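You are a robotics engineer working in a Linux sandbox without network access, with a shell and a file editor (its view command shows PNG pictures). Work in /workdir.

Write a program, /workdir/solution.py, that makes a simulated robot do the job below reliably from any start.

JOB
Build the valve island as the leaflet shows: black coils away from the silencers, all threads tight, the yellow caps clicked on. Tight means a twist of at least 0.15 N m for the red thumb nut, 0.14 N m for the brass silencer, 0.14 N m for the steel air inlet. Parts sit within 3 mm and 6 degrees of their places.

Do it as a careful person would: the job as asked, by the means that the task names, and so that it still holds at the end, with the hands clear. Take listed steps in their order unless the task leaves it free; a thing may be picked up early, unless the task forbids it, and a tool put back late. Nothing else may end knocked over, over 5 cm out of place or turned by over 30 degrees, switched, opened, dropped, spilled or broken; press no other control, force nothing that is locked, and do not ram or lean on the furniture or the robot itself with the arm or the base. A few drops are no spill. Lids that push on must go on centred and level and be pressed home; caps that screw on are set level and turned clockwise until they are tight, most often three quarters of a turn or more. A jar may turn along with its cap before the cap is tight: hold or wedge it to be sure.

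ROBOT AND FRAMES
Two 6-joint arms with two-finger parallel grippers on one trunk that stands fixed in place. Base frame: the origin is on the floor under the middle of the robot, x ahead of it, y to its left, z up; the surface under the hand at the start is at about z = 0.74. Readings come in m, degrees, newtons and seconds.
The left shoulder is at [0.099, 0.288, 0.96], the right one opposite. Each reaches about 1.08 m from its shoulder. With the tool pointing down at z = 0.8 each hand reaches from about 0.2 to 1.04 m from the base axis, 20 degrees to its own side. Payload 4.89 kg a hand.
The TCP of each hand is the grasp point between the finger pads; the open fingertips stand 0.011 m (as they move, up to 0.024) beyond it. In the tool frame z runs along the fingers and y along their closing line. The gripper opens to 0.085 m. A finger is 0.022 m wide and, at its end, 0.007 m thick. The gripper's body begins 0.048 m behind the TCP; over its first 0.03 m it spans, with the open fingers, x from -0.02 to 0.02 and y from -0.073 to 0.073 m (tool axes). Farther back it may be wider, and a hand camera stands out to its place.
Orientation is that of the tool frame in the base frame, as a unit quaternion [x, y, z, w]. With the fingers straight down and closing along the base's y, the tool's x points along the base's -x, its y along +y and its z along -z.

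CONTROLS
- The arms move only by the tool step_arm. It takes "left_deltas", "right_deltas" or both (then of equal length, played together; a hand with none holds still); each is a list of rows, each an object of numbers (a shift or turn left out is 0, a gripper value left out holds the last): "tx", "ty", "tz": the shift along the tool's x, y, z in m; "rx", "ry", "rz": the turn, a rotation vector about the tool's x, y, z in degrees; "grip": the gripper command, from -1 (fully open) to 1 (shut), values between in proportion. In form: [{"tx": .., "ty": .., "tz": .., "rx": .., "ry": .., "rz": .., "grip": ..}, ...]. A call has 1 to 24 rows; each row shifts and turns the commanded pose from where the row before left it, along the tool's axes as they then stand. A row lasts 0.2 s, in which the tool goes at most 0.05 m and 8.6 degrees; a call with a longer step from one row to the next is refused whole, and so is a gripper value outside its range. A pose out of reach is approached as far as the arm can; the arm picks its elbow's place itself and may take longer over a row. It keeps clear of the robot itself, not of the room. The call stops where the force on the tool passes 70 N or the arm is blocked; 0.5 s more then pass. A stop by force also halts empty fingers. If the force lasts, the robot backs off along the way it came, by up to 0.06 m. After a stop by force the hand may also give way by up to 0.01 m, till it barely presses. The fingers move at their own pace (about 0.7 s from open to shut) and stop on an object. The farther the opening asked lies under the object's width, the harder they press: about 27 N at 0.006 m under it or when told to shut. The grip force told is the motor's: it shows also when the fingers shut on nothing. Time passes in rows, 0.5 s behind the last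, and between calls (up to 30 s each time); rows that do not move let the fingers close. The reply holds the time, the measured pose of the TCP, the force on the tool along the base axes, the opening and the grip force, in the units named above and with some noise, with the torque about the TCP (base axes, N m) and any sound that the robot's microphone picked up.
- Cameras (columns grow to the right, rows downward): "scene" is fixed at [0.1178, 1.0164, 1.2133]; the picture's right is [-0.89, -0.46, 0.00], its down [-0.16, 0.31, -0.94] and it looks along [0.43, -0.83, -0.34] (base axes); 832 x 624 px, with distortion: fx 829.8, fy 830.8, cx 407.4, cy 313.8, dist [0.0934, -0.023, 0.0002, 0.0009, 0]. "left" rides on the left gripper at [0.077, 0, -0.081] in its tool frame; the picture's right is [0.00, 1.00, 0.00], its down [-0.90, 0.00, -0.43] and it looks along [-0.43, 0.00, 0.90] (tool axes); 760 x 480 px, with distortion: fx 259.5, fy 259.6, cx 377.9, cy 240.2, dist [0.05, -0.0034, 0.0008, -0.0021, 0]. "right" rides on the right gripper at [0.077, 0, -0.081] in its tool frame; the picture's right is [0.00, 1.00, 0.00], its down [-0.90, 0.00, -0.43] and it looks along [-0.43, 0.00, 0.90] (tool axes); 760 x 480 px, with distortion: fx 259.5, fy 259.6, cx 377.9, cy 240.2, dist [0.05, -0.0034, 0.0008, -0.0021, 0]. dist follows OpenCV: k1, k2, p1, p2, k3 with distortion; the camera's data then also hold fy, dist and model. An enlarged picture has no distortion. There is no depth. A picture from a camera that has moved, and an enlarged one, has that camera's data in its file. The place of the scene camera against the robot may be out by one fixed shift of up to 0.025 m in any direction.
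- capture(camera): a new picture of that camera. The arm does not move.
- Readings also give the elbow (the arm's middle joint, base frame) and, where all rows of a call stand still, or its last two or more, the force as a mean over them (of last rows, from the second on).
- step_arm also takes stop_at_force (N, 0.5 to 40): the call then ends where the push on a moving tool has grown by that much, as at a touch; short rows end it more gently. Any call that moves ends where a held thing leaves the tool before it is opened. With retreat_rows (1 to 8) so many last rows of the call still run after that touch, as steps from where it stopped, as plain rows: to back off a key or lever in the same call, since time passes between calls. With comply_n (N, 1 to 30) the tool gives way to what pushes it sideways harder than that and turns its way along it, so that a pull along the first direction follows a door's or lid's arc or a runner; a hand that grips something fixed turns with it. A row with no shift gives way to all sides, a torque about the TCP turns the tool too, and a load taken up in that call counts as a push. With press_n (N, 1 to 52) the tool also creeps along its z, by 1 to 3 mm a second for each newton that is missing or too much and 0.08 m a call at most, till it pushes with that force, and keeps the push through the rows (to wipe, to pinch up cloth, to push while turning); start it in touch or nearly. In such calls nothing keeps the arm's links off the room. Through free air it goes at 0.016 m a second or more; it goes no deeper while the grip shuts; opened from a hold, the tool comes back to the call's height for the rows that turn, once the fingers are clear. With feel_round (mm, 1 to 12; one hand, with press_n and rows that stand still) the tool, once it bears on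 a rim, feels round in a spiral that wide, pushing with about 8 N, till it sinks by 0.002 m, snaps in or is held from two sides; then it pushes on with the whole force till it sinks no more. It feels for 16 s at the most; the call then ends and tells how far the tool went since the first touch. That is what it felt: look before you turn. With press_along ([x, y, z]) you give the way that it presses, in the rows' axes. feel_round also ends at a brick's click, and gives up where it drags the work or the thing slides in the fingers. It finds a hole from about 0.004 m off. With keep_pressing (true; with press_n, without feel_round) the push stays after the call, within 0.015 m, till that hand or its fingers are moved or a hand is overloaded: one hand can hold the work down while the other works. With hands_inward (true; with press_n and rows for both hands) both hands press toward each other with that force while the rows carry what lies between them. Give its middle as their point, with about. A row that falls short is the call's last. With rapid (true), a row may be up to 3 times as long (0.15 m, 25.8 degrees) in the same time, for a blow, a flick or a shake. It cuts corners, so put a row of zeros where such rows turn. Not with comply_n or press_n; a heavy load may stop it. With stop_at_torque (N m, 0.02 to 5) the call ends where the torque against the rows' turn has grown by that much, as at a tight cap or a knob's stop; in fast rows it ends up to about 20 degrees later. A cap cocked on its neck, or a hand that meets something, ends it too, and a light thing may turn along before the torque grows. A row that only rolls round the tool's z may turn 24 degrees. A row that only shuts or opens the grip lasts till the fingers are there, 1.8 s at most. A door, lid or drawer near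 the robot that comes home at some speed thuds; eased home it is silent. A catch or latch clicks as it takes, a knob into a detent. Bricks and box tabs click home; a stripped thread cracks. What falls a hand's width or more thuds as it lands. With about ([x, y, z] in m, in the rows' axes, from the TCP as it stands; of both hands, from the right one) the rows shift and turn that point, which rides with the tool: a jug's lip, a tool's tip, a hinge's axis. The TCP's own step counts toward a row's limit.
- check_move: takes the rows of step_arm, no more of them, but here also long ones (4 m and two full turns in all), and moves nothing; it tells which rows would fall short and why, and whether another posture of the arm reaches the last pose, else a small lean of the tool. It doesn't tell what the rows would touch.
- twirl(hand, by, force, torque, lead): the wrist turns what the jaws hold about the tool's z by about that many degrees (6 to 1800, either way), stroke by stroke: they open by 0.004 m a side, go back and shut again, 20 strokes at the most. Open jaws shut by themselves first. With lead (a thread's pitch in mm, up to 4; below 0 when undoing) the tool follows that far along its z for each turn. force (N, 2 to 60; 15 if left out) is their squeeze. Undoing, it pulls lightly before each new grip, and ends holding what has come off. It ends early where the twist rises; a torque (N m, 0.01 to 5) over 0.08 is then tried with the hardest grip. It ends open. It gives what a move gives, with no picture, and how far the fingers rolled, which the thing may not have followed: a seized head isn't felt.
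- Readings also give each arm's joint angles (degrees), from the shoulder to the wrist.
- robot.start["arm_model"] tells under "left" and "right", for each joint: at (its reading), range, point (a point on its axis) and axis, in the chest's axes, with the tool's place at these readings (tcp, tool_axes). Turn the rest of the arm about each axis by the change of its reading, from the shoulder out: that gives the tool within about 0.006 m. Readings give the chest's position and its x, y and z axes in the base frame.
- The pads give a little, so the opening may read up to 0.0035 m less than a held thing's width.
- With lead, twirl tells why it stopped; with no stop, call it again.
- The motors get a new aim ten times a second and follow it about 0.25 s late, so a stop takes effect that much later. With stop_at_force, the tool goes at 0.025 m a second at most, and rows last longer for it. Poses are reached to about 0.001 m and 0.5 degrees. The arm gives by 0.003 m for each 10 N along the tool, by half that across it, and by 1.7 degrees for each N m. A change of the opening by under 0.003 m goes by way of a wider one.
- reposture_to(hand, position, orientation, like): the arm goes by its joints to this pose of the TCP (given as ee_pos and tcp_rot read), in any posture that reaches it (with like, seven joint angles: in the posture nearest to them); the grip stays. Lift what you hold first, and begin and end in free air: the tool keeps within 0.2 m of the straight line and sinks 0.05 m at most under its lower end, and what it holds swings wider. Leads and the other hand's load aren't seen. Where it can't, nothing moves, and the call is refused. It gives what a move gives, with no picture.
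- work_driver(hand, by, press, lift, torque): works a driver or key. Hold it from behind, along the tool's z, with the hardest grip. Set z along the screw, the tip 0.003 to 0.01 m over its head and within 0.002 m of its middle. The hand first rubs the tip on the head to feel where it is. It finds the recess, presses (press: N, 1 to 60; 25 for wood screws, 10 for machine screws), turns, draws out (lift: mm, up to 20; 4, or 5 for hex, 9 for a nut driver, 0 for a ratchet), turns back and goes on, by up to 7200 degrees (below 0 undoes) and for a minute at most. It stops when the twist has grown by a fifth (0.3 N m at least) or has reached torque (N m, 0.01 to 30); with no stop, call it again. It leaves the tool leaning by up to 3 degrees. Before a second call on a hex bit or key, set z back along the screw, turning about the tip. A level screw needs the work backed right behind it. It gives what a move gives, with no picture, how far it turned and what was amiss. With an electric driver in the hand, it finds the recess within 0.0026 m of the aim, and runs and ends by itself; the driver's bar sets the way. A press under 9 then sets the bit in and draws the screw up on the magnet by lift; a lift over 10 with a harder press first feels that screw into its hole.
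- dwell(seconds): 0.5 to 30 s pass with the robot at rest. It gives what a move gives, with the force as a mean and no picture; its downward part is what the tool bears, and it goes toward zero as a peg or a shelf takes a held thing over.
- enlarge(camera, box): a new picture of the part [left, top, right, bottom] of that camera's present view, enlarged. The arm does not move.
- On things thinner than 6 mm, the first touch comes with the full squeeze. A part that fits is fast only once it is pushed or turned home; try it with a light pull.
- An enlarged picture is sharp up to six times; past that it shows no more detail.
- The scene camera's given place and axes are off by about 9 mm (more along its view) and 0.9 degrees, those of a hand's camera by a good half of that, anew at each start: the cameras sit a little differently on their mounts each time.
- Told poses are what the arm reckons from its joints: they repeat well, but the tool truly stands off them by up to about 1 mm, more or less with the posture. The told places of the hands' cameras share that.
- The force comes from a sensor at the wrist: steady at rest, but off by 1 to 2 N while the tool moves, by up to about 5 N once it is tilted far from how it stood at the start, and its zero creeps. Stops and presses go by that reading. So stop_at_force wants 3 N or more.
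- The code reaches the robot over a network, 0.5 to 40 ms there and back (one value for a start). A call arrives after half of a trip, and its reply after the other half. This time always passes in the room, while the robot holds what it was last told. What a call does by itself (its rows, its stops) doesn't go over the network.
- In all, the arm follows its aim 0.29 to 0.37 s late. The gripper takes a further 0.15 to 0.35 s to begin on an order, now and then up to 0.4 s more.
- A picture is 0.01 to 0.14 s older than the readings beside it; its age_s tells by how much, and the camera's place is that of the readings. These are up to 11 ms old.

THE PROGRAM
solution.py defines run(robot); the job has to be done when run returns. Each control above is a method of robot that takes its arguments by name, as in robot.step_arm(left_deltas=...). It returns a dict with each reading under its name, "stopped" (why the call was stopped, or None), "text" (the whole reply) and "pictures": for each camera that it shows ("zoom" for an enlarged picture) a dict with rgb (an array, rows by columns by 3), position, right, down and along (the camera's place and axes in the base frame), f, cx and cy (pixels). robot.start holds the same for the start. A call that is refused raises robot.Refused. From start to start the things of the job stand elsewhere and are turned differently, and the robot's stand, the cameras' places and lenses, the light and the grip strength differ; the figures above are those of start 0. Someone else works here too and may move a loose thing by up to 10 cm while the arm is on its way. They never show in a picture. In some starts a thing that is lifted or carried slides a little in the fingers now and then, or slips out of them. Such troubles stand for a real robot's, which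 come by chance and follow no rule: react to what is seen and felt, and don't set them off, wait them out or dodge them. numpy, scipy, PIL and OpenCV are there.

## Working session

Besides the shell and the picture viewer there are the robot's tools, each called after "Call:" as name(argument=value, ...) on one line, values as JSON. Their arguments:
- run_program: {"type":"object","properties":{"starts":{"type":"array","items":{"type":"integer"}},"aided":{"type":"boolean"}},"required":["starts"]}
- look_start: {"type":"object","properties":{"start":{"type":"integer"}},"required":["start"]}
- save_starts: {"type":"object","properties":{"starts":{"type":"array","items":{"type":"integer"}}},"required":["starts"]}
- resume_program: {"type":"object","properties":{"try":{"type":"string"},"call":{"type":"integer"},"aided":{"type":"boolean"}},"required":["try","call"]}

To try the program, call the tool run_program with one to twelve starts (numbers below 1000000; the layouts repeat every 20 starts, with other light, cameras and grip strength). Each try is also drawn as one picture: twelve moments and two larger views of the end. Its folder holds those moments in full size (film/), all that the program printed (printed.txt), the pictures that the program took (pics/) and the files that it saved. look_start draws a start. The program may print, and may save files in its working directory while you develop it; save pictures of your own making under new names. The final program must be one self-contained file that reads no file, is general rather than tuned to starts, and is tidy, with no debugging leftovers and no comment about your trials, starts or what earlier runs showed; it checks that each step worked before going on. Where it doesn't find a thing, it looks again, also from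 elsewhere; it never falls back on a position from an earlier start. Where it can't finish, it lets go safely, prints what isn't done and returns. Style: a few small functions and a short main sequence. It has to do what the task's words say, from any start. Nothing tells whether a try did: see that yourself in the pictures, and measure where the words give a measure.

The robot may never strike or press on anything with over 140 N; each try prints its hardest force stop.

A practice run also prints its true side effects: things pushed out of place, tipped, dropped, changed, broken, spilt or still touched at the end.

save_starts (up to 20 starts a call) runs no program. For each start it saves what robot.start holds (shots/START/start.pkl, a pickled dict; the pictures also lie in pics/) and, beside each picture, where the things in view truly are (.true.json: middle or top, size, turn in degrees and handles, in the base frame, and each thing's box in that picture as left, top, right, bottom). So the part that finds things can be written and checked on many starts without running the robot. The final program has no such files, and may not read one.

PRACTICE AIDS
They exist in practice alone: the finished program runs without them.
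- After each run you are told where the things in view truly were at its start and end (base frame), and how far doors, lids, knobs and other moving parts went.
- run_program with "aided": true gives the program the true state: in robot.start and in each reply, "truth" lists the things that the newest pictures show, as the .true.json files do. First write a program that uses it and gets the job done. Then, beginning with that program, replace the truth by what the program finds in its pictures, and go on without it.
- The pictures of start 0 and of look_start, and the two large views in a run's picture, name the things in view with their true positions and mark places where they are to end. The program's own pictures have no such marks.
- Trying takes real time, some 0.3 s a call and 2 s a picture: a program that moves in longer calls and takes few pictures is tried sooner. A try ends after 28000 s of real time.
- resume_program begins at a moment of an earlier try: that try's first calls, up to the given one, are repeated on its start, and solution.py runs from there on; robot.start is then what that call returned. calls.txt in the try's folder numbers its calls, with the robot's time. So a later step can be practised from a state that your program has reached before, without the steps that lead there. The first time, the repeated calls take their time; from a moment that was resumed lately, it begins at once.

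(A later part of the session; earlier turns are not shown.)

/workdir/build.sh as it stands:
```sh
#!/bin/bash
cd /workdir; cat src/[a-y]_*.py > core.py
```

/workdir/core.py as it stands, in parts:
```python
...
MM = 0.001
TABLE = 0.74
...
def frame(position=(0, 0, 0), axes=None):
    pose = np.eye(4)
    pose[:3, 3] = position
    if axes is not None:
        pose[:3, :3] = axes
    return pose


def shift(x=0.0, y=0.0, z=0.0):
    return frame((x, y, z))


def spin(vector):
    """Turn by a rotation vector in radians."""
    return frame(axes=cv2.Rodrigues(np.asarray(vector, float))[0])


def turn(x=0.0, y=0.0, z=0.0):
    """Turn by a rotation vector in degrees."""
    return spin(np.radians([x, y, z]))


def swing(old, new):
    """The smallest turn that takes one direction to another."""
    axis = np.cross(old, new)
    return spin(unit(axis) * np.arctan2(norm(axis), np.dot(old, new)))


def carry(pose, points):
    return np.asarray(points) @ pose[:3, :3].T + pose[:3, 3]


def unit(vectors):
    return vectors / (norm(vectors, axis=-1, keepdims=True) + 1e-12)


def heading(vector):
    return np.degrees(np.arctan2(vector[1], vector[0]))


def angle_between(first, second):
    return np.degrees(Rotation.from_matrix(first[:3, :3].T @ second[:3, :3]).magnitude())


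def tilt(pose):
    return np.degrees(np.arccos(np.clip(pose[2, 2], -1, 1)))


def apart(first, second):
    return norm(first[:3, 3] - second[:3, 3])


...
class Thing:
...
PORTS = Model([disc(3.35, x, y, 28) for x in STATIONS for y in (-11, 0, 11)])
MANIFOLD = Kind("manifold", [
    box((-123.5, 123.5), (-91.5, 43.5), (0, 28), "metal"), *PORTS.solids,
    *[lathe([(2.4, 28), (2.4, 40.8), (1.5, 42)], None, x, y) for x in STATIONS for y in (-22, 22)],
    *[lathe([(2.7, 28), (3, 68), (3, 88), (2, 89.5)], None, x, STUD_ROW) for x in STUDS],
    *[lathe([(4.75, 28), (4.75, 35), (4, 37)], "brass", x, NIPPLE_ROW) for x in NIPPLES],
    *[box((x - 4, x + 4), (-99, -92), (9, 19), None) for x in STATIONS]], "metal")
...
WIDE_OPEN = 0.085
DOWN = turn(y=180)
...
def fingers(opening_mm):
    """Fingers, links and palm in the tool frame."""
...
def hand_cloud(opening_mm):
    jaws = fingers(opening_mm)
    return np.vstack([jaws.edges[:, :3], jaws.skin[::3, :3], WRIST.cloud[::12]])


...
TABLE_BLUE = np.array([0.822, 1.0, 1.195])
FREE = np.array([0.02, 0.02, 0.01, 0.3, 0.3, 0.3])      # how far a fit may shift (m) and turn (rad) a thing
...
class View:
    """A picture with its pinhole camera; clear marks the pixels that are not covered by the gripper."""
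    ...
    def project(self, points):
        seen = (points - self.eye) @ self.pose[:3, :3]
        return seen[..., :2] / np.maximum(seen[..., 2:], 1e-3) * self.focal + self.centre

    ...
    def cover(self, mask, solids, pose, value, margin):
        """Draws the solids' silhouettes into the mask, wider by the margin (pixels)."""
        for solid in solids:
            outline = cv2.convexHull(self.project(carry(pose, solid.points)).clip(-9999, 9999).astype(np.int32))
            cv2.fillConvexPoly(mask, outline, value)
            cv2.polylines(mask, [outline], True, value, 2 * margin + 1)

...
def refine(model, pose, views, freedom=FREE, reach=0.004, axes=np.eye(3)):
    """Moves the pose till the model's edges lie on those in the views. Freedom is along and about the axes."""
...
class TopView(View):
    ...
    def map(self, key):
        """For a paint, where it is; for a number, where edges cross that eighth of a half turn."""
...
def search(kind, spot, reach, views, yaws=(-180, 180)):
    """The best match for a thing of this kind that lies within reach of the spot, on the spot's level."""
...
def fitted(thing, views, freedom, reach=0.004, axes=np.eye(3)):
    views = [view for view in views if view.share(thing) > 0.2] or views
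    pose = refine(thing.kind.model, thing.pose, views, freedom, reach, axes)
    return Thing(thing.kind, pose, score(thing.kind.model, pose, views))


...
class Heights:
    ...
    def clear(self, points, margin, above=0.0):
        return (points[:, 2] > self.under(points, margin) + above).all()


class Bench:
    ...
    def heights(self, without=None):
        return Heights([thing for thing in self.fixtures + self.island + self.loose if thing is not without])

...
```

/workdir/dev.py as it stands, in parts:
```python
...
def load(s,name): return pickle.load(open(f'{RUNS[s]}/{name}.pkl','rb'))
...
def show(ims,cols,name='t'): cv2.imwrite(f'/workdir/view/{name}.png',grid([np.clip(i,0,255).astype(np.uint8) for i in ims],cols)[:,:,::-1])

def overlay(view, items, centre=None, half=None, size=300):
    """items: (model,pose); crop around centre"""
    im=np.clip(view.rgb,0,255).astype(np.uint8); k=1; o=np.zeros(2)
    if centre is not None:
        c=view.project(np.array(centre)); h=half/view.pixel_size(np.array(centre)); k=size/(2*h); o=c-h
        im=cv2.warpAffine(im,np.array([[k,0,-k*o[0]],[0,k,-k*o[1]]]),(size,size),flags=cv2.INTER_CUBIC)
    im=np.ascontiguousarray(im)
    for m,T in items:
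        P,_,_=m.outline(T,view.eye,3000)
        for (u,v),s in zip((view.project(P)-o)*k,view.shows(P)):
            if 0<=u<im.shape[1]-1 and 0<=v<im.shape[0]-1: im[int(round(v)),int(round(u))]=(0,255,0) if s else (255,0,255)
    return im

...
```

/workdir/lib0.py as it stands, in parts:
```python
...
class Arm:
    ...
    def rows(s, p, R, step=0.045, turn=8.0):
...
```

```bash
cd /workdir; cat > src/d_hand.py <<'EOF'


# ---------------------------------------------------------------- an arm

class Setback(Exception):
    """A step did not work out."""


def camera_pose(picture):
    axes = np.column_stack([picture["right"], picture["down"], picture["along"]])
    return frame(picture["position"], Rotation.from_matrix(axes).as_matrix())


def white_balance(rgb):
    """The gains that give the table, the bluest large surface in view, its known tint."""
    colours = cv2.blur(rgb, (5, 5))[::4, ::4].reshape(-1, 3) + 1.0
    colours = colours[colours.sum(1) > 120]
    blueness = colours[:, 2] / colours[:, 0]
    table = colours[blueness > np.percentile(blueness, 65)]
    return np.float32(TABLE_BLUE / np.median(table / table[:, 1:2], 0))


def row(step):
    values = [*step[:3, 3], *Rotation.from_matrix(step[:3, :3]).as_rotvec(degrees=True)]
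    return dict(zip(("tx", "ty", "tz", "rx", "ry", "rz"), map(float, values)))


class Hand:
    """One arm with its gripper and its camera."""

    def __init__(self, robot, side):
        self.robot, self.side, self.reading = robot, side, robot.start
        self.outward = 1 if side == "left" else -1
        self.base = np.add(robot.start["chest position"], robot.start["arm_model"][side]["point"][0])
        self.lens = robot.start["pictures"][side]
        self.gains = white_balance(self.lens["rgb"])
        self.mount = self.told_mount = inv(self.pose) @ camera_pose(self.lens)
        self.load = None            # the thing in the jaws, with its pose in the tool frame

    @property
    def pose(self):
        return frame(self.told("ee_pos"), Rotation.from_quat(self.told("tcp_rot")).as_matrix())

    @property
    def cloud(self):
        """Points on the hand and on its load, in the tool frame."""
        points = hand_cloud(round(self.told("opening") / MM))
        return np.vstack([points, self.load.cloud]) if self.load else points

    def told(self, name):
        return self.reading[f"{self.side}_{name}"]

    def wrist(self, pose):
        """Whether the arm can take this pose, and the angle of its last joint there."""
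        along = pose[:3, 2]
        centre = pose[:3, 3] - 0.2425 * along - self.base
        azimuth = np.arctan2(centre[1], centre[0]) + self.outward * np.arcsin(0.134 / max(norm(centre[:2]), 0.2))
        across = np.array([-np.sin(azimuth), np.cos(azimuth), 0])
        link = unit(np.cross(along, across))
        joint = centre - 0.1 * link
        roll = np.degrees(np.arctan2(link @ pose[:3, 1], -link @ pose[:3, 0]))
        stretch = norm(joint - across * (joint @ across))
        return (0.22 < stretch < 0.815 and abs(along @ across) < 0.87 and abs(roll) < 168
                and joint[2] + self.base[2] > TABLE + 0.16 and pose[1, 3] * self.outward > -0.25), roll

    def reaches(self, pose):
        return self.wrist(pose)[0]

    def drawn_in(self, pose):
        """The pose, moved towards the shoulder till the arm reaches it."""
        inward = unit((self.base - pose[:3, 3]) * (1, 1, 0))
        poses = [frame(inward * step) @ pose for step in np.arange(0, 0.2, 0.005)]
        return next(filter(self.reaches, poses), pose)

    def path(self, start, goal, stride=0.045):
        """Poses along a straight line, turning the way that the last joint has room for."""
        lean = Rotation.from_matrix(swing(start[:3, 2], goal[:3, 2])[:3, :3]).as_rotvec()
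        twist = heading((inv(spin(lean) @ start) @ goal)[:, 0])
        twist += 360 * round((self.wrist(goal)[1] - self.wrist(start)[1] - twist) / 360)
        count = int(max(apart(start, goal) / stride, np.hypot(twist, np.degrees(norm(lean))) / 8)) + 1
        return [frame(start[:3, 3] + (goal - start)[:3, 3] * t, (spin(lean * t) @ start @ turn(z=twist * t))[:3, :3])
                for t in np.linspace(0, 1, count + 1)]

    def play(self, rows, **options):
        """Runs the rows; tells why they were stopped, if they were."""
        for first in range(0, len(rows), 24):
            self.reading = self.robot.step_arm(**{f"{self.side}_deltas": rows[first:first + 24]}, **options)
            if self.reading["stopped"]:
                break
        return self.reading["stopped"]

    def move(self, goal, stride=0.045, settle=0, **options):
        poses = self.path(self.pose, goal, stride)
        return self.play([row(inv(a) @ b) for a, b in zip(poses, poses[1:])] + [{}] * settle, **options)

    def go(self, goal, exact=False):
        """Moves through free air; exact also takes out what is left of the error."""
        for _ in range(1 + 2 * exact):
            stopped = self.move(goal, settle=2 * exact)
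            if stopped or apart(self.pose, goal) > 0.008:
                raise Setback(f"the {self.side} arm fell short: {stopped}")
            if apart(self.pose, goal) < 0.0003 and angle_between(self.pose, goal) < 0.25:
                break

    def travel(self, goal, heights):
        """Goes up, across and down, by the lowest way that is clear, and comes to rest."""
        start, cloud = self.pose, self.cloud
        for rise, by_robot in product(np.arange(0, 0.25, 0.025), (False, True)):
            height = max(start[2, 3], goal[2, 3]) + rise
            stops = [self.drawn_in(shift(z=height - end[2, 3]) @ end) for end in (start, goal)]
            stops[1:1] = [shift(min(0.55 - stop[0, 3], 0)) @ stop for stop in stops] * by_robot
            poses = [pose for a, b in zip(stops, stops[1:]) for pose in self.path(a, b, 0.02)]
            if all(self.reaches(pose) and heights.clear(carry(pose, cloud), 15, 0.015) for pose in poses):
                for stop in stops:
                    if apart(stop, self.pose) > 0.004 and apart(stop, goal) > 0.004 or angle_between(stop, self.pose) > 2:
                        self.go(stop)
                return self.go(goal, exact=True)
        raise Setback(f"no clear way for the {self.side} arm")

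    def jaws(self, opening):
        self.play([{"grip": float(np.clip(1 - 2 * opening / WIDE_OPEN, -1, 1))}])

    def look(self, points=None, box=(188, 50, 568, 290)):
        """An enlarged picture of the points, or else of the box."""
        if points is not None:
            lens = View(None, None, self.pose @ self.mount, self.lens["f"], (self.lens["cx"], self.lens["cy"]))
            pixels, size = lens.project(points), np.array(self.lens["rgb"].shape[1::-1])
            box = [*(pixels.min(0) - 20).clip(0, size - 80), *(pixels.max(0) + 20).clip(80, size)]
        picture = self.robot.enlarge(camera=self.side, box=[int(edge) for edge in box])["pictures"]["zoom"]
        tool = frame(self.told("ee_pos"), (camera_pose(picture) @ inv(self.told_mount))[:3, :3])
        view = View(cv2.GaussianBlur(picture["rgb"] * self.gains, (0, 0), 0.8),
                    np.full(picture["rgb"].shape[:2], 255, np.uint8),
                    tool @ self.mount, picture["f"], (picture["cx"], picture["cy"]))
        view.tool = tool
        view.cover(view.clear, fingers(round(self.told("opening") / MM)).solids, tool, 0, int(view.focal / 100) + 1)
        return view
EOF
cat > src/f_survey.py <<'EOF'


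# ---------------------------------------------------------------- looking round

def facing(position, yaw=0.0, pitch=0.0):
    """A tool pose with the fingers down; at yaw 0 the camera is on the robot's side."""
    return frame(position) @ turn(z=yaw) @ DOWN @ turn(y=pitch)


def park(hand):
    hand.go(hand.drawn_in(shift(z=max(1.0 - hand.pose[2, 3], 0)) @ hand.pose))
    hand.go(facing((0.42, 0.6 * hand.outward, 1.06)))


def overview(hand, offset=0.0):
    """Pictures of this hand's half of the table, from well above everything on it."""
    views = []
    for x, y in ((0.5, 0.5), (0.78, 0.5), (0.76, 0.17), (0.5, 0.17)):
        hand.move(hand.drawn_in(facing((x - offset, (y - offset) * hand.outward, 1.08))), settle=2)
        views.append(hand.look())
    park(hand)
    return views


def sight_manifold(view, pose, reach):
    """The manifold as this view alone has it, however the camera may sit on its mount."""
    yaw, loosely = heading(pose[:, 0]), FREE * (1, 1, 2, 0.07, 0.07, 1)
    found = search(MANIFOLD, carry(pose, MANIFOLD.model.middle * (1, 1, 0)), reach, [view], (yaw - 4, yaw + 5))
    return max((fitted(Thing(MANIFOLD, frame(unit(view.eye - found.middle) * nearer) @ found.pose), [view], loosely, 0.006)
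                for nearer in (-0.012, 0, 0.012)), key=lambda thing: thing.score)


def calibrate(hand, pose, wide_views):
    """Finds how the camera really sits on the hand, from views of the manifold's ports; gives the manifold's pose."""
    ports, sightings = np.array([port.middle for port in PORTS.solids]), []
    above = carry(pose, (0, -0.015, 0.16)) + (0.0, 0, 0)
    straight = heading(above - hand.base)
    for turned, pitch, aside in ((0, 0, 0), (-90, 0, 0), (-155, -20, 0), (0, 0, 0.08), (90, 0, 0), (0, 22, 0)):
        tool = facing(above, straight + turned, pitch) @ shift(np.sin(np.radians(pitch)) * 0.15, aside)
        hand.go(hand.drawn_in(tool), exact=True)
        view = hand.look(carry(pose, MANIFOLD.solids[0].points))
        seen = sight_manifold(view, pose, 0.03)
        if seen.score > 0.55:
            exact = refine(PORTS, seen.pose, [view], FREE * (1, 1, 1, 0.02, 0.02, 1), 0.001)
            sightings.append((view, carry(inv(view.pose) @ exact, ports)))
        print(hand.side, round(seen.score, 2))
    if len(sightings) < 4:
        raise Setback("the manifold is not where it seemed to be")

    def unpack(x):
        return hand.told_mount @ frame(x[:3]) @ spin(x[3:6]), pose @ frame(x[6:9]) @ spin((0, 0, x[9]))

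    def misfit(x):
        mount, manifold = unpack(x)
        pairs = [(carry(inv(view.tool @ mount) @ manifold, ports), seen) for view, seen in sightings]
        errors = [(a[:, :2] * b[:, 2:] / a[:, 2:] - b[:, :2]).ravel() / 0.0002 for a, b in pairs]
        return np.concatenate([*errors, x[3:6] / 0.01, (manifold[2:3, 3] - TABLE) / 0.0002])

    result = least_squares(misfit, np.zeros(10), loss="soft_l1", x_scale=0.01)
    hand.mount, pose = unpack(result.x)
    print(hand.side, np.std(result.fun) * 0.2, result.x[:3] * 1e3, np.degrees(result.x[3:6]), pose[:3, 3], heading(pose[:, 0]))
    for view in wide_views:
        view.pose = view.tool @ hand.mount
    return pose
EOF
./build.sh
cat > t2.py <<'EOF'
from core import *
import pickle
st=pickle.load(open('shots/0/start.pkl','rb'))
class R: start=st
for side in ('left','right'):
    h=Hand(R,side); print(h.wrist(h.pose), h.told('joint angles'), h.wrist(h.pose@turn(z=30)), len(h.cloud))
    print([round(h.wrist(p)[1]) for p in h.path(h.pose@turn(z=150),h.pose@turn(z=-140))])
for n,p,s in pickle.load(open('view/found5.pkl','rb')): print(n,p[:3,3].round(3),round(heading(p[:,0])),round(tilt(p)))
EOF
python t2.py
```

```text
(np.True_, np.float64(16.24478280457242)) [-16.2, 4.4, 0.0, 103.6, 108.0, 90.0, -16.2] (np.True_, np.float64(46.24478280457242)) 5488
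[166, 158, 151, 143, 135, 127, 119, 111, 104, 96, 88, 80, 72, 64, 57, 49, 41, 33, 25, 17, 9, 2, -6, -14, -22, -30, -38, -45, -53, -61, -69, -77, -85, -92, -100, -108, -116, -124]
(np.True_, np.float64(12.357900645940617)) [12.3, 3.5, 0.0, 97.6, 101.2, 90.0, 12.3] (np.True_, np.float64(42.35790064594062)) 5488
[162, 155, 147, 139, 131, 123, 115, 107, 100, 92, 84, 76, 68, 60, 53, 45, 37, 29, 21, 13, 6, -2, -10, -18, -26, -34, -41, -49, -57, -65, -73, -81, -88, -96, -104, -112, -120, -128]
thumb nut [ 0.581 -0.382  0.74 ] 180 1
blue valve [0.814 0.18  0.75 ] -53 90
gasket [0.665 0.269 0.755] -90 1
gasket [0.665 0.37  0.755] -90 0
gasket [0.665 0.22  0.755] -90 0
signal cap [ 0.87  -0.037  0.74 ] 180 1
signal cap [ 0.613 -0.132  0.748] 180 0
signal cap [ 0.632 -0.299  0.748] 180 1
signal cap [0.808 0.106 0.74 ] -180 1
thumb nut [ 0.651 -0.352  0.749] 179 0
gasket [0.665 0.319 0.755] -90 0
gasket [0.665 0.42  0.755] -90 1
clamp bar [ 0.595 -0.248  0.745] -88 11
silencer [ 0.793 -0.081  0.74 ] 180 0
blanking block [0.561 0.401 0.74 ] 2 3
air inlet [ 0.854 -0.28   0.748] -180 1
blue valve [0.506 0.381 0.74 ] -4 0
red valve [0.849 0.478 0.74 ] -144 2
gasket mat [0.72  0.321 0.74 ] 0 0
peg mat [ 0.74 -0.24  0.74] 0 0
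leaflet [0.92 0.08 0.74] -1 0
```

```bash
cd /workdir; cat > build.sh <<'EOF'
#!/bin/bash
# ./build.sh [dev files...]: core.py = src; solution.py = src + dev files
cd /workdir; cat src/[a-y]_*.py > core.py; cat core.py "$@" > solution.py
EOF
cat > hook.py <<'EOF'


import pickle as _pk, time as _time
np.set_printoptions(precision=4, suppress=True, linewidth=170)
_look, _n = Hand.look, [0]
def _saving(self, *a, **k):
    v = _look(self, *a, **k); v.n = _n[0]; _n[0] += 1
    _pk.dump(dict(jpg=cv2.imencode('.png', v.rgb.clip(0,255).round().astype(np.uint8))[1], clear=cv2.imencode('.png', v.clear)[1], pose=v.pose, focal=v.focal, centre=v.centre, tool=v.tool, side=self.side, mount=self.mount, opening=self.told('opening'), clock=self.reading['clock']), open(f'v{v.n:03d}.pkl', 'wb'))
    return v
Hand.look = _saving
EOF
cat >> dev.py <<'EOF'

def lv(run,n,mount=None):
    from core import View
    d=pickle.load(open(f'{rd(run)}/v{n:03d}.pkl','rb'))
    v=View(cv2.imdecode(d['jpg'],1).astype(np.float32),cv2.imdecode(d['clear'],0),d['pose'] if mount is None else d['tool']@mount,d['focal'],d['centre']); v.tool=d['tool']; v.d=d
    return v
def rd(run):
    if isinstance(run,tuple): return f'/workdir/runs/{run[0]:03d}_start{run[1]}'
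    return glob.glob(f'/workdir/runs/{run:03d}_start*')[0]
EOF
cat > exp1.py <<'EOF'

def run(robot):
    L, R = Hand(robot, 'left'), Hand(robot, 'right')
    park(R); park(L)
    man = frame((0.62, 0.04, 0.74)) @ turn(z=81) @ shift(0, 0.026) @ shift(0.004, -0.005)
    out = {}
    for hand, spots in ((L, dict(gasket=(0.665, 0.27, 0.76), blank=(0.561, 0.401, 0.755), blue=(0.506, 0.381, 0.755), lying=(0.806, 0.169, 0.75))),
                        (R, dict(nut=(0.581, -0.382, 0.745), cap=(0.613, -0.132, 0.76), sil=(0.793, -0.081, 0.755), inlet=(0.854, -0.28, 0.76), bar=(0.485, -0.25, 0.748), side=(0.69, 0.03, 0.755)))):
        pose = calibrate(hand, man, [])
        out[hand.side] = pose
        for name, p in spots.items():
            p = np.array(p); out[name] = (p, [])
            half = 0.04 if name in ('gasket', 'blank', 'blue', 'lying', 'side') else 0.012
            for yaw, pitch in ((0, 0), (-80, 18), (80, 18), (150, 20)):
                tool = facing(p + (0, 0, 0.012), heading(p - hand.base) + yaw, pitch) @ shift(-0.02, 0, -0.13)
                if not hand.reaches(tool): continue
                hand.go(tool, exact=True)
                out[name][1].append(hand.look(p + np.array(list(product((-half, half), (-half, half), (-0.015, 0.02))))).n)
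        park(hand)
    _pk.dump(out, open('out.pkl', 'wb')); print(out, hand.reading['clock'])
EOF
./build.sh hook.py exp1.py
```

```text
(no output)
```

Call:
run_program(starts=[5], aided=true)

```text
start 5: the program ran to its end; ended at 350 s after 214 calls; force stops 0; side effects: none; picture: runs/010_start5/film.png
truly, at the start (base frame, m): valve manifold middle [0.62, 0.04, 0.785], turned 81.0 degrees; green gasket middle [0.665, 0.42, 0.759], turned -90.0 degrees; blue vacuum valve middle [0.506, 0.382, 0.759], turned -4.0 degrees; green gasket middle [0.665, 0.37, 0.759], turned -90.0 degrees; red blow-off valve middle [0.845, 0.316, 0.765], turned 77.0 degrees; green gasket middle [0.665, 0.32, 0.759], turned -90.0 degrees; grey blanking block middle [0.56, 0.401, 0.755], turned -179.0 degrees; green gasket middle [0.665, 0.27, 0.759], turned -90.0 degrees; blue vacuum valve middle [0.811, 0.161, 0.75], turned -60.0 degrees; green gasket middle [0.665, 0.22, 0.759], turned -90.0 degrees; red blow-off valve middle [0.848, 0.478, 0.759], turned -144.0 degrees; teal clamp bar middle [0.595, -0.245, 0.753], turned 3.0 degrees; yellow signal cap middle [0.632, -0.298, 0.76], turned -74.0 degrees; yellow signal cap middle [0.808, 0.106, 0.752], turned 99.0 degrees; yellow signal cap middle [0.613, -0.132, 0.76], turned -61.0 degrees; yellow signal cap middle [0.87, -0.037, 0.752], turned 74.0 degrees
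truly, at the end (base frame, m): valve manifold middle [0.62, 0.04, 0.785], turned 81.0 degrees; green gasket middle [0.665, 0.42, 0.759], turned -90.0 degrees; blue vacuum valve middle [0.506, 0.382, 0.759], turned -4.0 degrees; green gasket middle [0.665, 0.37, 0.759], turned -90.0 degrees; red blow-off valve middle [0.845, 0.316, 0.765], turned 77.0 degrees; green gasket middle [0.665, 0.32, 0.759], turned -90.0 degrees; grey blanking block middle [0.56, 0.401, 0.755], turned -179.0 degrees; green gasket middle [0.665, 0.27, 0.759], turned -90.0 degrees; blue vacuum valve middle [0.811, 0.161, 0.75], turned -60.0 degrees; green gasket middle [0.665, 0.22, 0.759], turned -90.0 degrees; red blow-off valve middle [0.848, 0.478, 0.759], turned -144.0 degrees; teal clamp bar middle [0.595, -0.245, 0.753], turned 3.0 degrees; yellow signal cap middle [0.632, -0.298, 0.76], turned -74.0 degrees; yellow signal cap middle [0.808, 0.106, 0.752], turned 99.0 degrees; yellow signal cap middle [0.613, -0.132, 0.76], turned -61.0 degrees; yellow signal cap middle [0.87, -0.037, 0.752], turned 74.0 degrees
left 0.85
left 0.8
left 0.47
left 0.91
left 0.89
left 0.69
left 0.1018621055608366 [ 0.495  -0.9488 -2.4292] [-0.0305 -0.2439 -0.25  ] [0.5942 0.0436 0.74  ] 80.79713083297331
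right 0.87
right 0.88
right 0.82
right 0.79
right 0.77
right 0.9
right 0.058625020607633097 [  0.432   -4.4173 -10.1481] [0.0109 0.223  0.2407] [0.5942 0.0438 0.7405] 80.84056214032555
{'left': array([[ 0.1599, -0.9871,  0.    ,  0.5942],
       [ 0.9871,  0.1599,  0.    ,  0.0436],
       [ 0.    ,  0.    ,  1.    ,  0.74  ],
       [ 0.    ,  0.    ,  0.    ,  1.    ]]), 'gasket': (array([0.665, 0.27 , 0.76 ]), [6, 7, 8, 9]), 'blank': (array([0.561, 0.401, 0.755]), [10, 11, 12, 13]), 'blue': (array([0.506, 0.381, 0.755]), [14, 15, 16, 17]), 'lying': (array([0.806, 0.169, 0.75 ]), [18, 19, 20, 21]), 'right': array([[ 0.1592, -0.9872,  0.    ,  0.5942],
       [ 0.9872,  0.1592,  0.    ,  0.0438],
       [ 0.    ,  0.    ,  1.    ,  0.7405],
       [ 0.    ,  0.    ,  0.    ,  1.    ]]), 'nut': (array([ 0.581, -0.382,  0.745]), [28, 29, 30, 31]), 'cap': (array([ 0.613, -0.132,  0.76 ]), [32, 33, 34, 35]), 'sil': (array([ 0.793, -0.081,  0.755]), [36, 37, 38, 39]), 'inlet': (array([ 0.854, -0.28 ,  0.76 ]), [40, 41, 42, 43]), 'bar': (array([ 0.485, -0.25 ,  0.748]), [44, 45, 46, 47]), 'side': (array([0.69 , 0.03 , 0.755]), [48, 49, 50, 51])} 349.9
```

```bash
cd /workdir; cat > t5.py <<'EOF'
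from fitdim import *
out=pickle.load(open(rd(10)+'/out.pkl','rb'))
K=dict(gasket=(GASKET,0.757),blank=(BLANK,0.74),blue=(BLUE_VALVE,0.74),lying=(BLUE_VALVE,0.74),nut=(NUT,0.74),cap=(CAP,0.748),sil=(SILENCER,0.74),inlet=(INLET,0.748))
def get(name):
    k,z=K[name]; p,ns=out[name]; vs=[lv(10,n) for n in ns]
    t=search(k,np.r_[p[:2],z],0.015,vs[:1]); t=fitted(t,vs,FREE,0.003)
    return t,vs
if __name__=='__main__':
  ims=[]
  for name in K:
    t,vs=get(name); print(name,t.middle,t.pose[2,3].round(4),round(heading(t.pose[:,0]),1),tilt(t.pose).round(1),round(t.score,2))
    ims+=[overlay(v,[(t.kind.model,t.pose)],t.middle,t.kind.model.radius*1.05,390) for v in vs]
  show(ims[:16],4); show(ims[16:],4,'t2')
EOF
sed -i 's/im\[int(round(v)),int(round(u))\]=/im[int(round(v)):int(round(v))+2,int(round(u)):int(round(u))+2]=/' dev.py; python t5.py
```

```text
gasket [0.6651 0.2698 0.7584] 0.7559 -90.0 2.5 0.79
blank [0.5609 0.401  0.7515] 0.7365 1.3 1.9 0.73
blue [0.5065 0.3806 0.7572] 0.7378 -3.9 3.9 0.57
lying [0.8122 0.1608 0.7453] 0.7447 -39.4 88.2 0.8
nut [ 0.5807 -0.3819  0.7446] 0.7391 177.4 4.3 0.81
cap [ 0.6131 -0.1321  0.7613] 0.7489 176.4 0.8 0.81
sil [ 0.7941 -0.0808  0.7565] 0.7396 175.3 2.0 0.67
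inlet [ 0.8542 -0.2794  0.7654] 0.7499 -180.0 1.9 0.42
```

View /workdir/view/t.png

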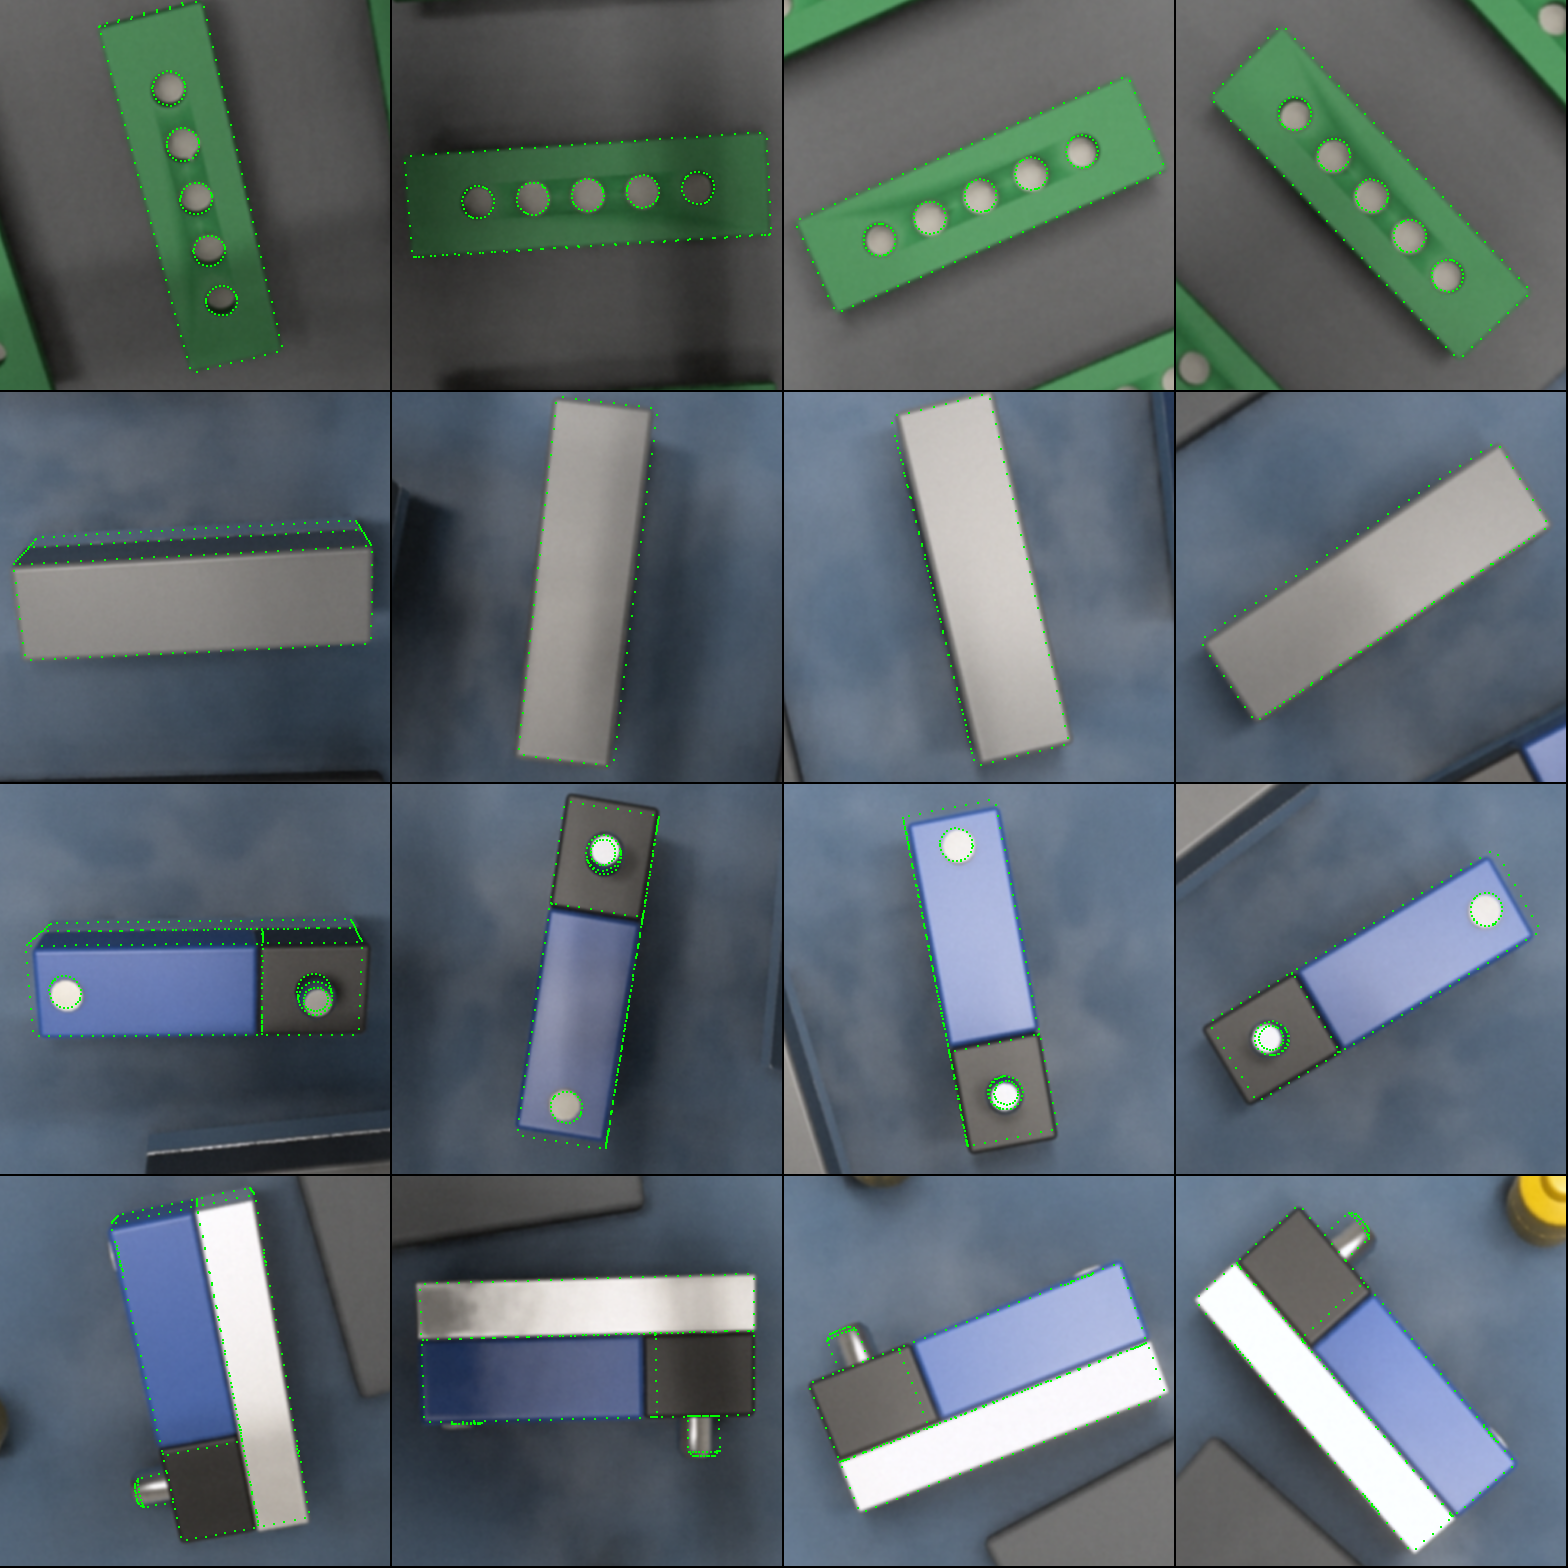

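View /workdir/view/t2.png

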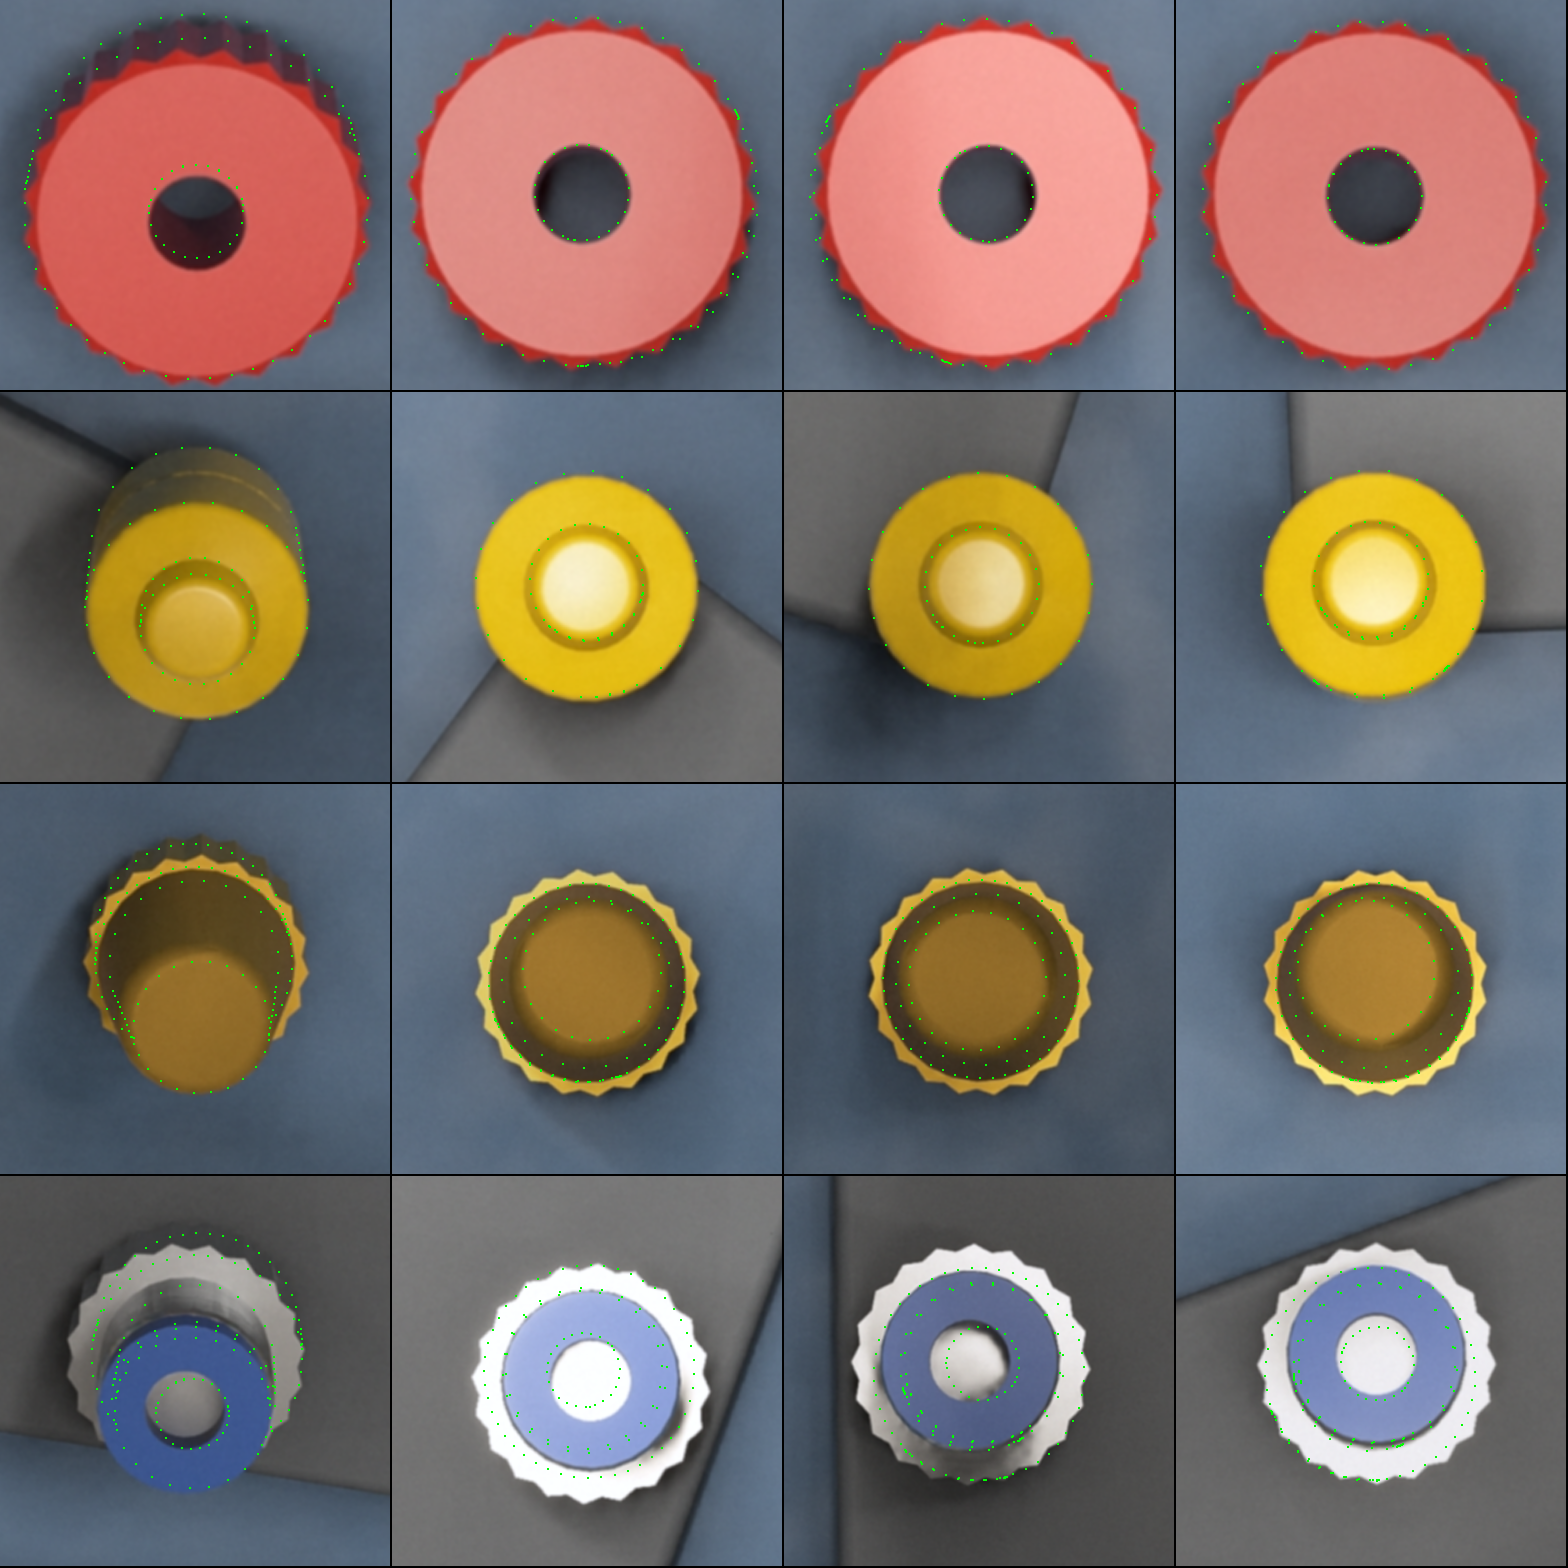

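```bash
cd /workdir; cat > exp1.py <<'EOF'

def run(robot):
    L, R = Hand(robot, 'left'), Hand(robot, 'right')
    L.mount = _pk.load(open('/workdir/runs/010_start5/v010.pkl', 'rb'))['mount']; R.mount = _pk.load(open('/workdir/runs/010_start5/v040.pkl', 'rb'))['mount']
    park(R); park(L)
    out = {}
    for hand, spots in ((L, dict(gasket=(0.665, 0.42, 0.76), blank=(0.561, 0.401, 0.755), blue=(0.506, 0.381, 0.755))),
                        (R, dict(nut=(0.581, -0.382, 0.745), cap=(0.632, -0.298, 0.76), sil=(0.793, -0.081, 0.755), inlet=(0.854, -0.28, 0.76), bar=(0.485, -0.25, 0.748), side=(0.69, 0.03, 0.755)))):
        for name, p in spots.items():
            p = np.array(p); out[name] = (p, [])
            half = 0.04 if name in ('gasket', 'blank', 'blue', 'lying', 'side') else 0.012
            for yaw in (0, -70, 70, 140):
                tool = facing(p + (0, 0, 0.012), heading(p - hand.base) + yaw, 0) @ shift(0.08, 0, -0.1)
                if not hand.reaches(tool) or tool[0, 3] > 0.86: continue
                hand.go(tool, exact=True)
                out[name][1].append(hand.look(p + np.array(list(product((-half, half), (-half, half), (-0.015, 0.02))))).n)
        park(hand)
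    _pk.dump(out, open('out.pkl', 'wb')); print(hand.reading['clock'])
EOF
./build.sh hook.py exp1.py
```

```text
(no output)
```

Call:
run_program(starts=[5], aided=true)

```text
start 5: the program ran to its end; ended at 217 s after 138 calls; force stops 0; side effects: none; picture: runs/011_start5/film.png
truly, at the start (base frame, m): valve manifold middle [0.62, 0.04, 0.785], turned 81.0 degrees; green gasket middle [0.665, 0.42, 0.759], turned -90.0 degrees; blue vacuum valve middle [0.506, 0.382, 0.759], turned -4.0 degrees; green gasket middle [0.665, 0.37, 0.759], turned -90.0 degrees; red blow-off valve middle [0.845, 0.316, 0.765], turned 77.0 degrees; green gasket middle [0.665, 0.32, 0.759], turned -90.0 degrees; grey blanking block middle [0.56, 0.401, 0.755], turned -179.0 degrees; green gasket middle [0.665, 0.27, 0.759], turned -90.0 degrees; blue vacuum valve middle [0.811, 0.161, 0.75], turned -60.0 degrees; green gasket middle [0.665, 0.22, 0.759], turned -90.0 degrees; red blow-off valve middle [0.848, 0.478, 0.759], turned -144.0 degrees; teal clamp bar middle [0.595, -0.245, 0.753], turned 3.0 degrees; yellow signal cap middle [0.632, -0.298, 0.76], turned -74.0 degrees; yellow signal cap middle [0.808, 0.106, 0.752], turned 99.0 degrees; yellow signal cap middle [0.613, -0.132, 0.76], turned -61.0 degrees; yellow signal cap middle [0.87, -0.037, 0.752], turned 74.0 degrees
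truly, at the end (base frame, m): valve manifold middle [0.62, 0.04, 0.785], turned 81.0 degrees; green gasket middle [0.665, 0.42, 0.759], turned -90.0 degrees; blue vacuum valve middle [0.506, 0.382, 0.759], turned -4.0 degrees; green gasket middle [0.665, 0.37, 0.759], turned -90.0 degrees; red blow-off valve middle [0.845, 0.316, 0.765], turned 77.0 degrees; green gasket middle [0.665, 0.32, 0.759], turned -90.0 degrees; grey blanking block middle [0.56, 0.401, 0.755], turned -179.0 degrees; green gasket middle [0.665, 0.27, 0.759], turned -90.0 degrees; blue vacuum valve middle [0.811, 0.161, 0.75], turned -60.0 degrees; green gasket middle [0.665, 0.22, 0.759], turned -90.0 degrees; red blow-off valve middle [0.848, 0.478, 0.759], turned -144.0 degrees; teal clamp bar middle [0.595, -0.245, 0.753], turned 3.0 degrees; yellow signal cap middle [0.632, -0.298, 0.76], turned -74.0 degrees; yellow signal cap middle [0.808, 0.106, 0.752], turned 99.0 degrees; yellow signal cap middle [0.613, -0.132, 0.76], turned -61.0 degrees; yellow signal cap middle [0.87, -0.037, 0.752], turned 74.0 degrees
216.7
```

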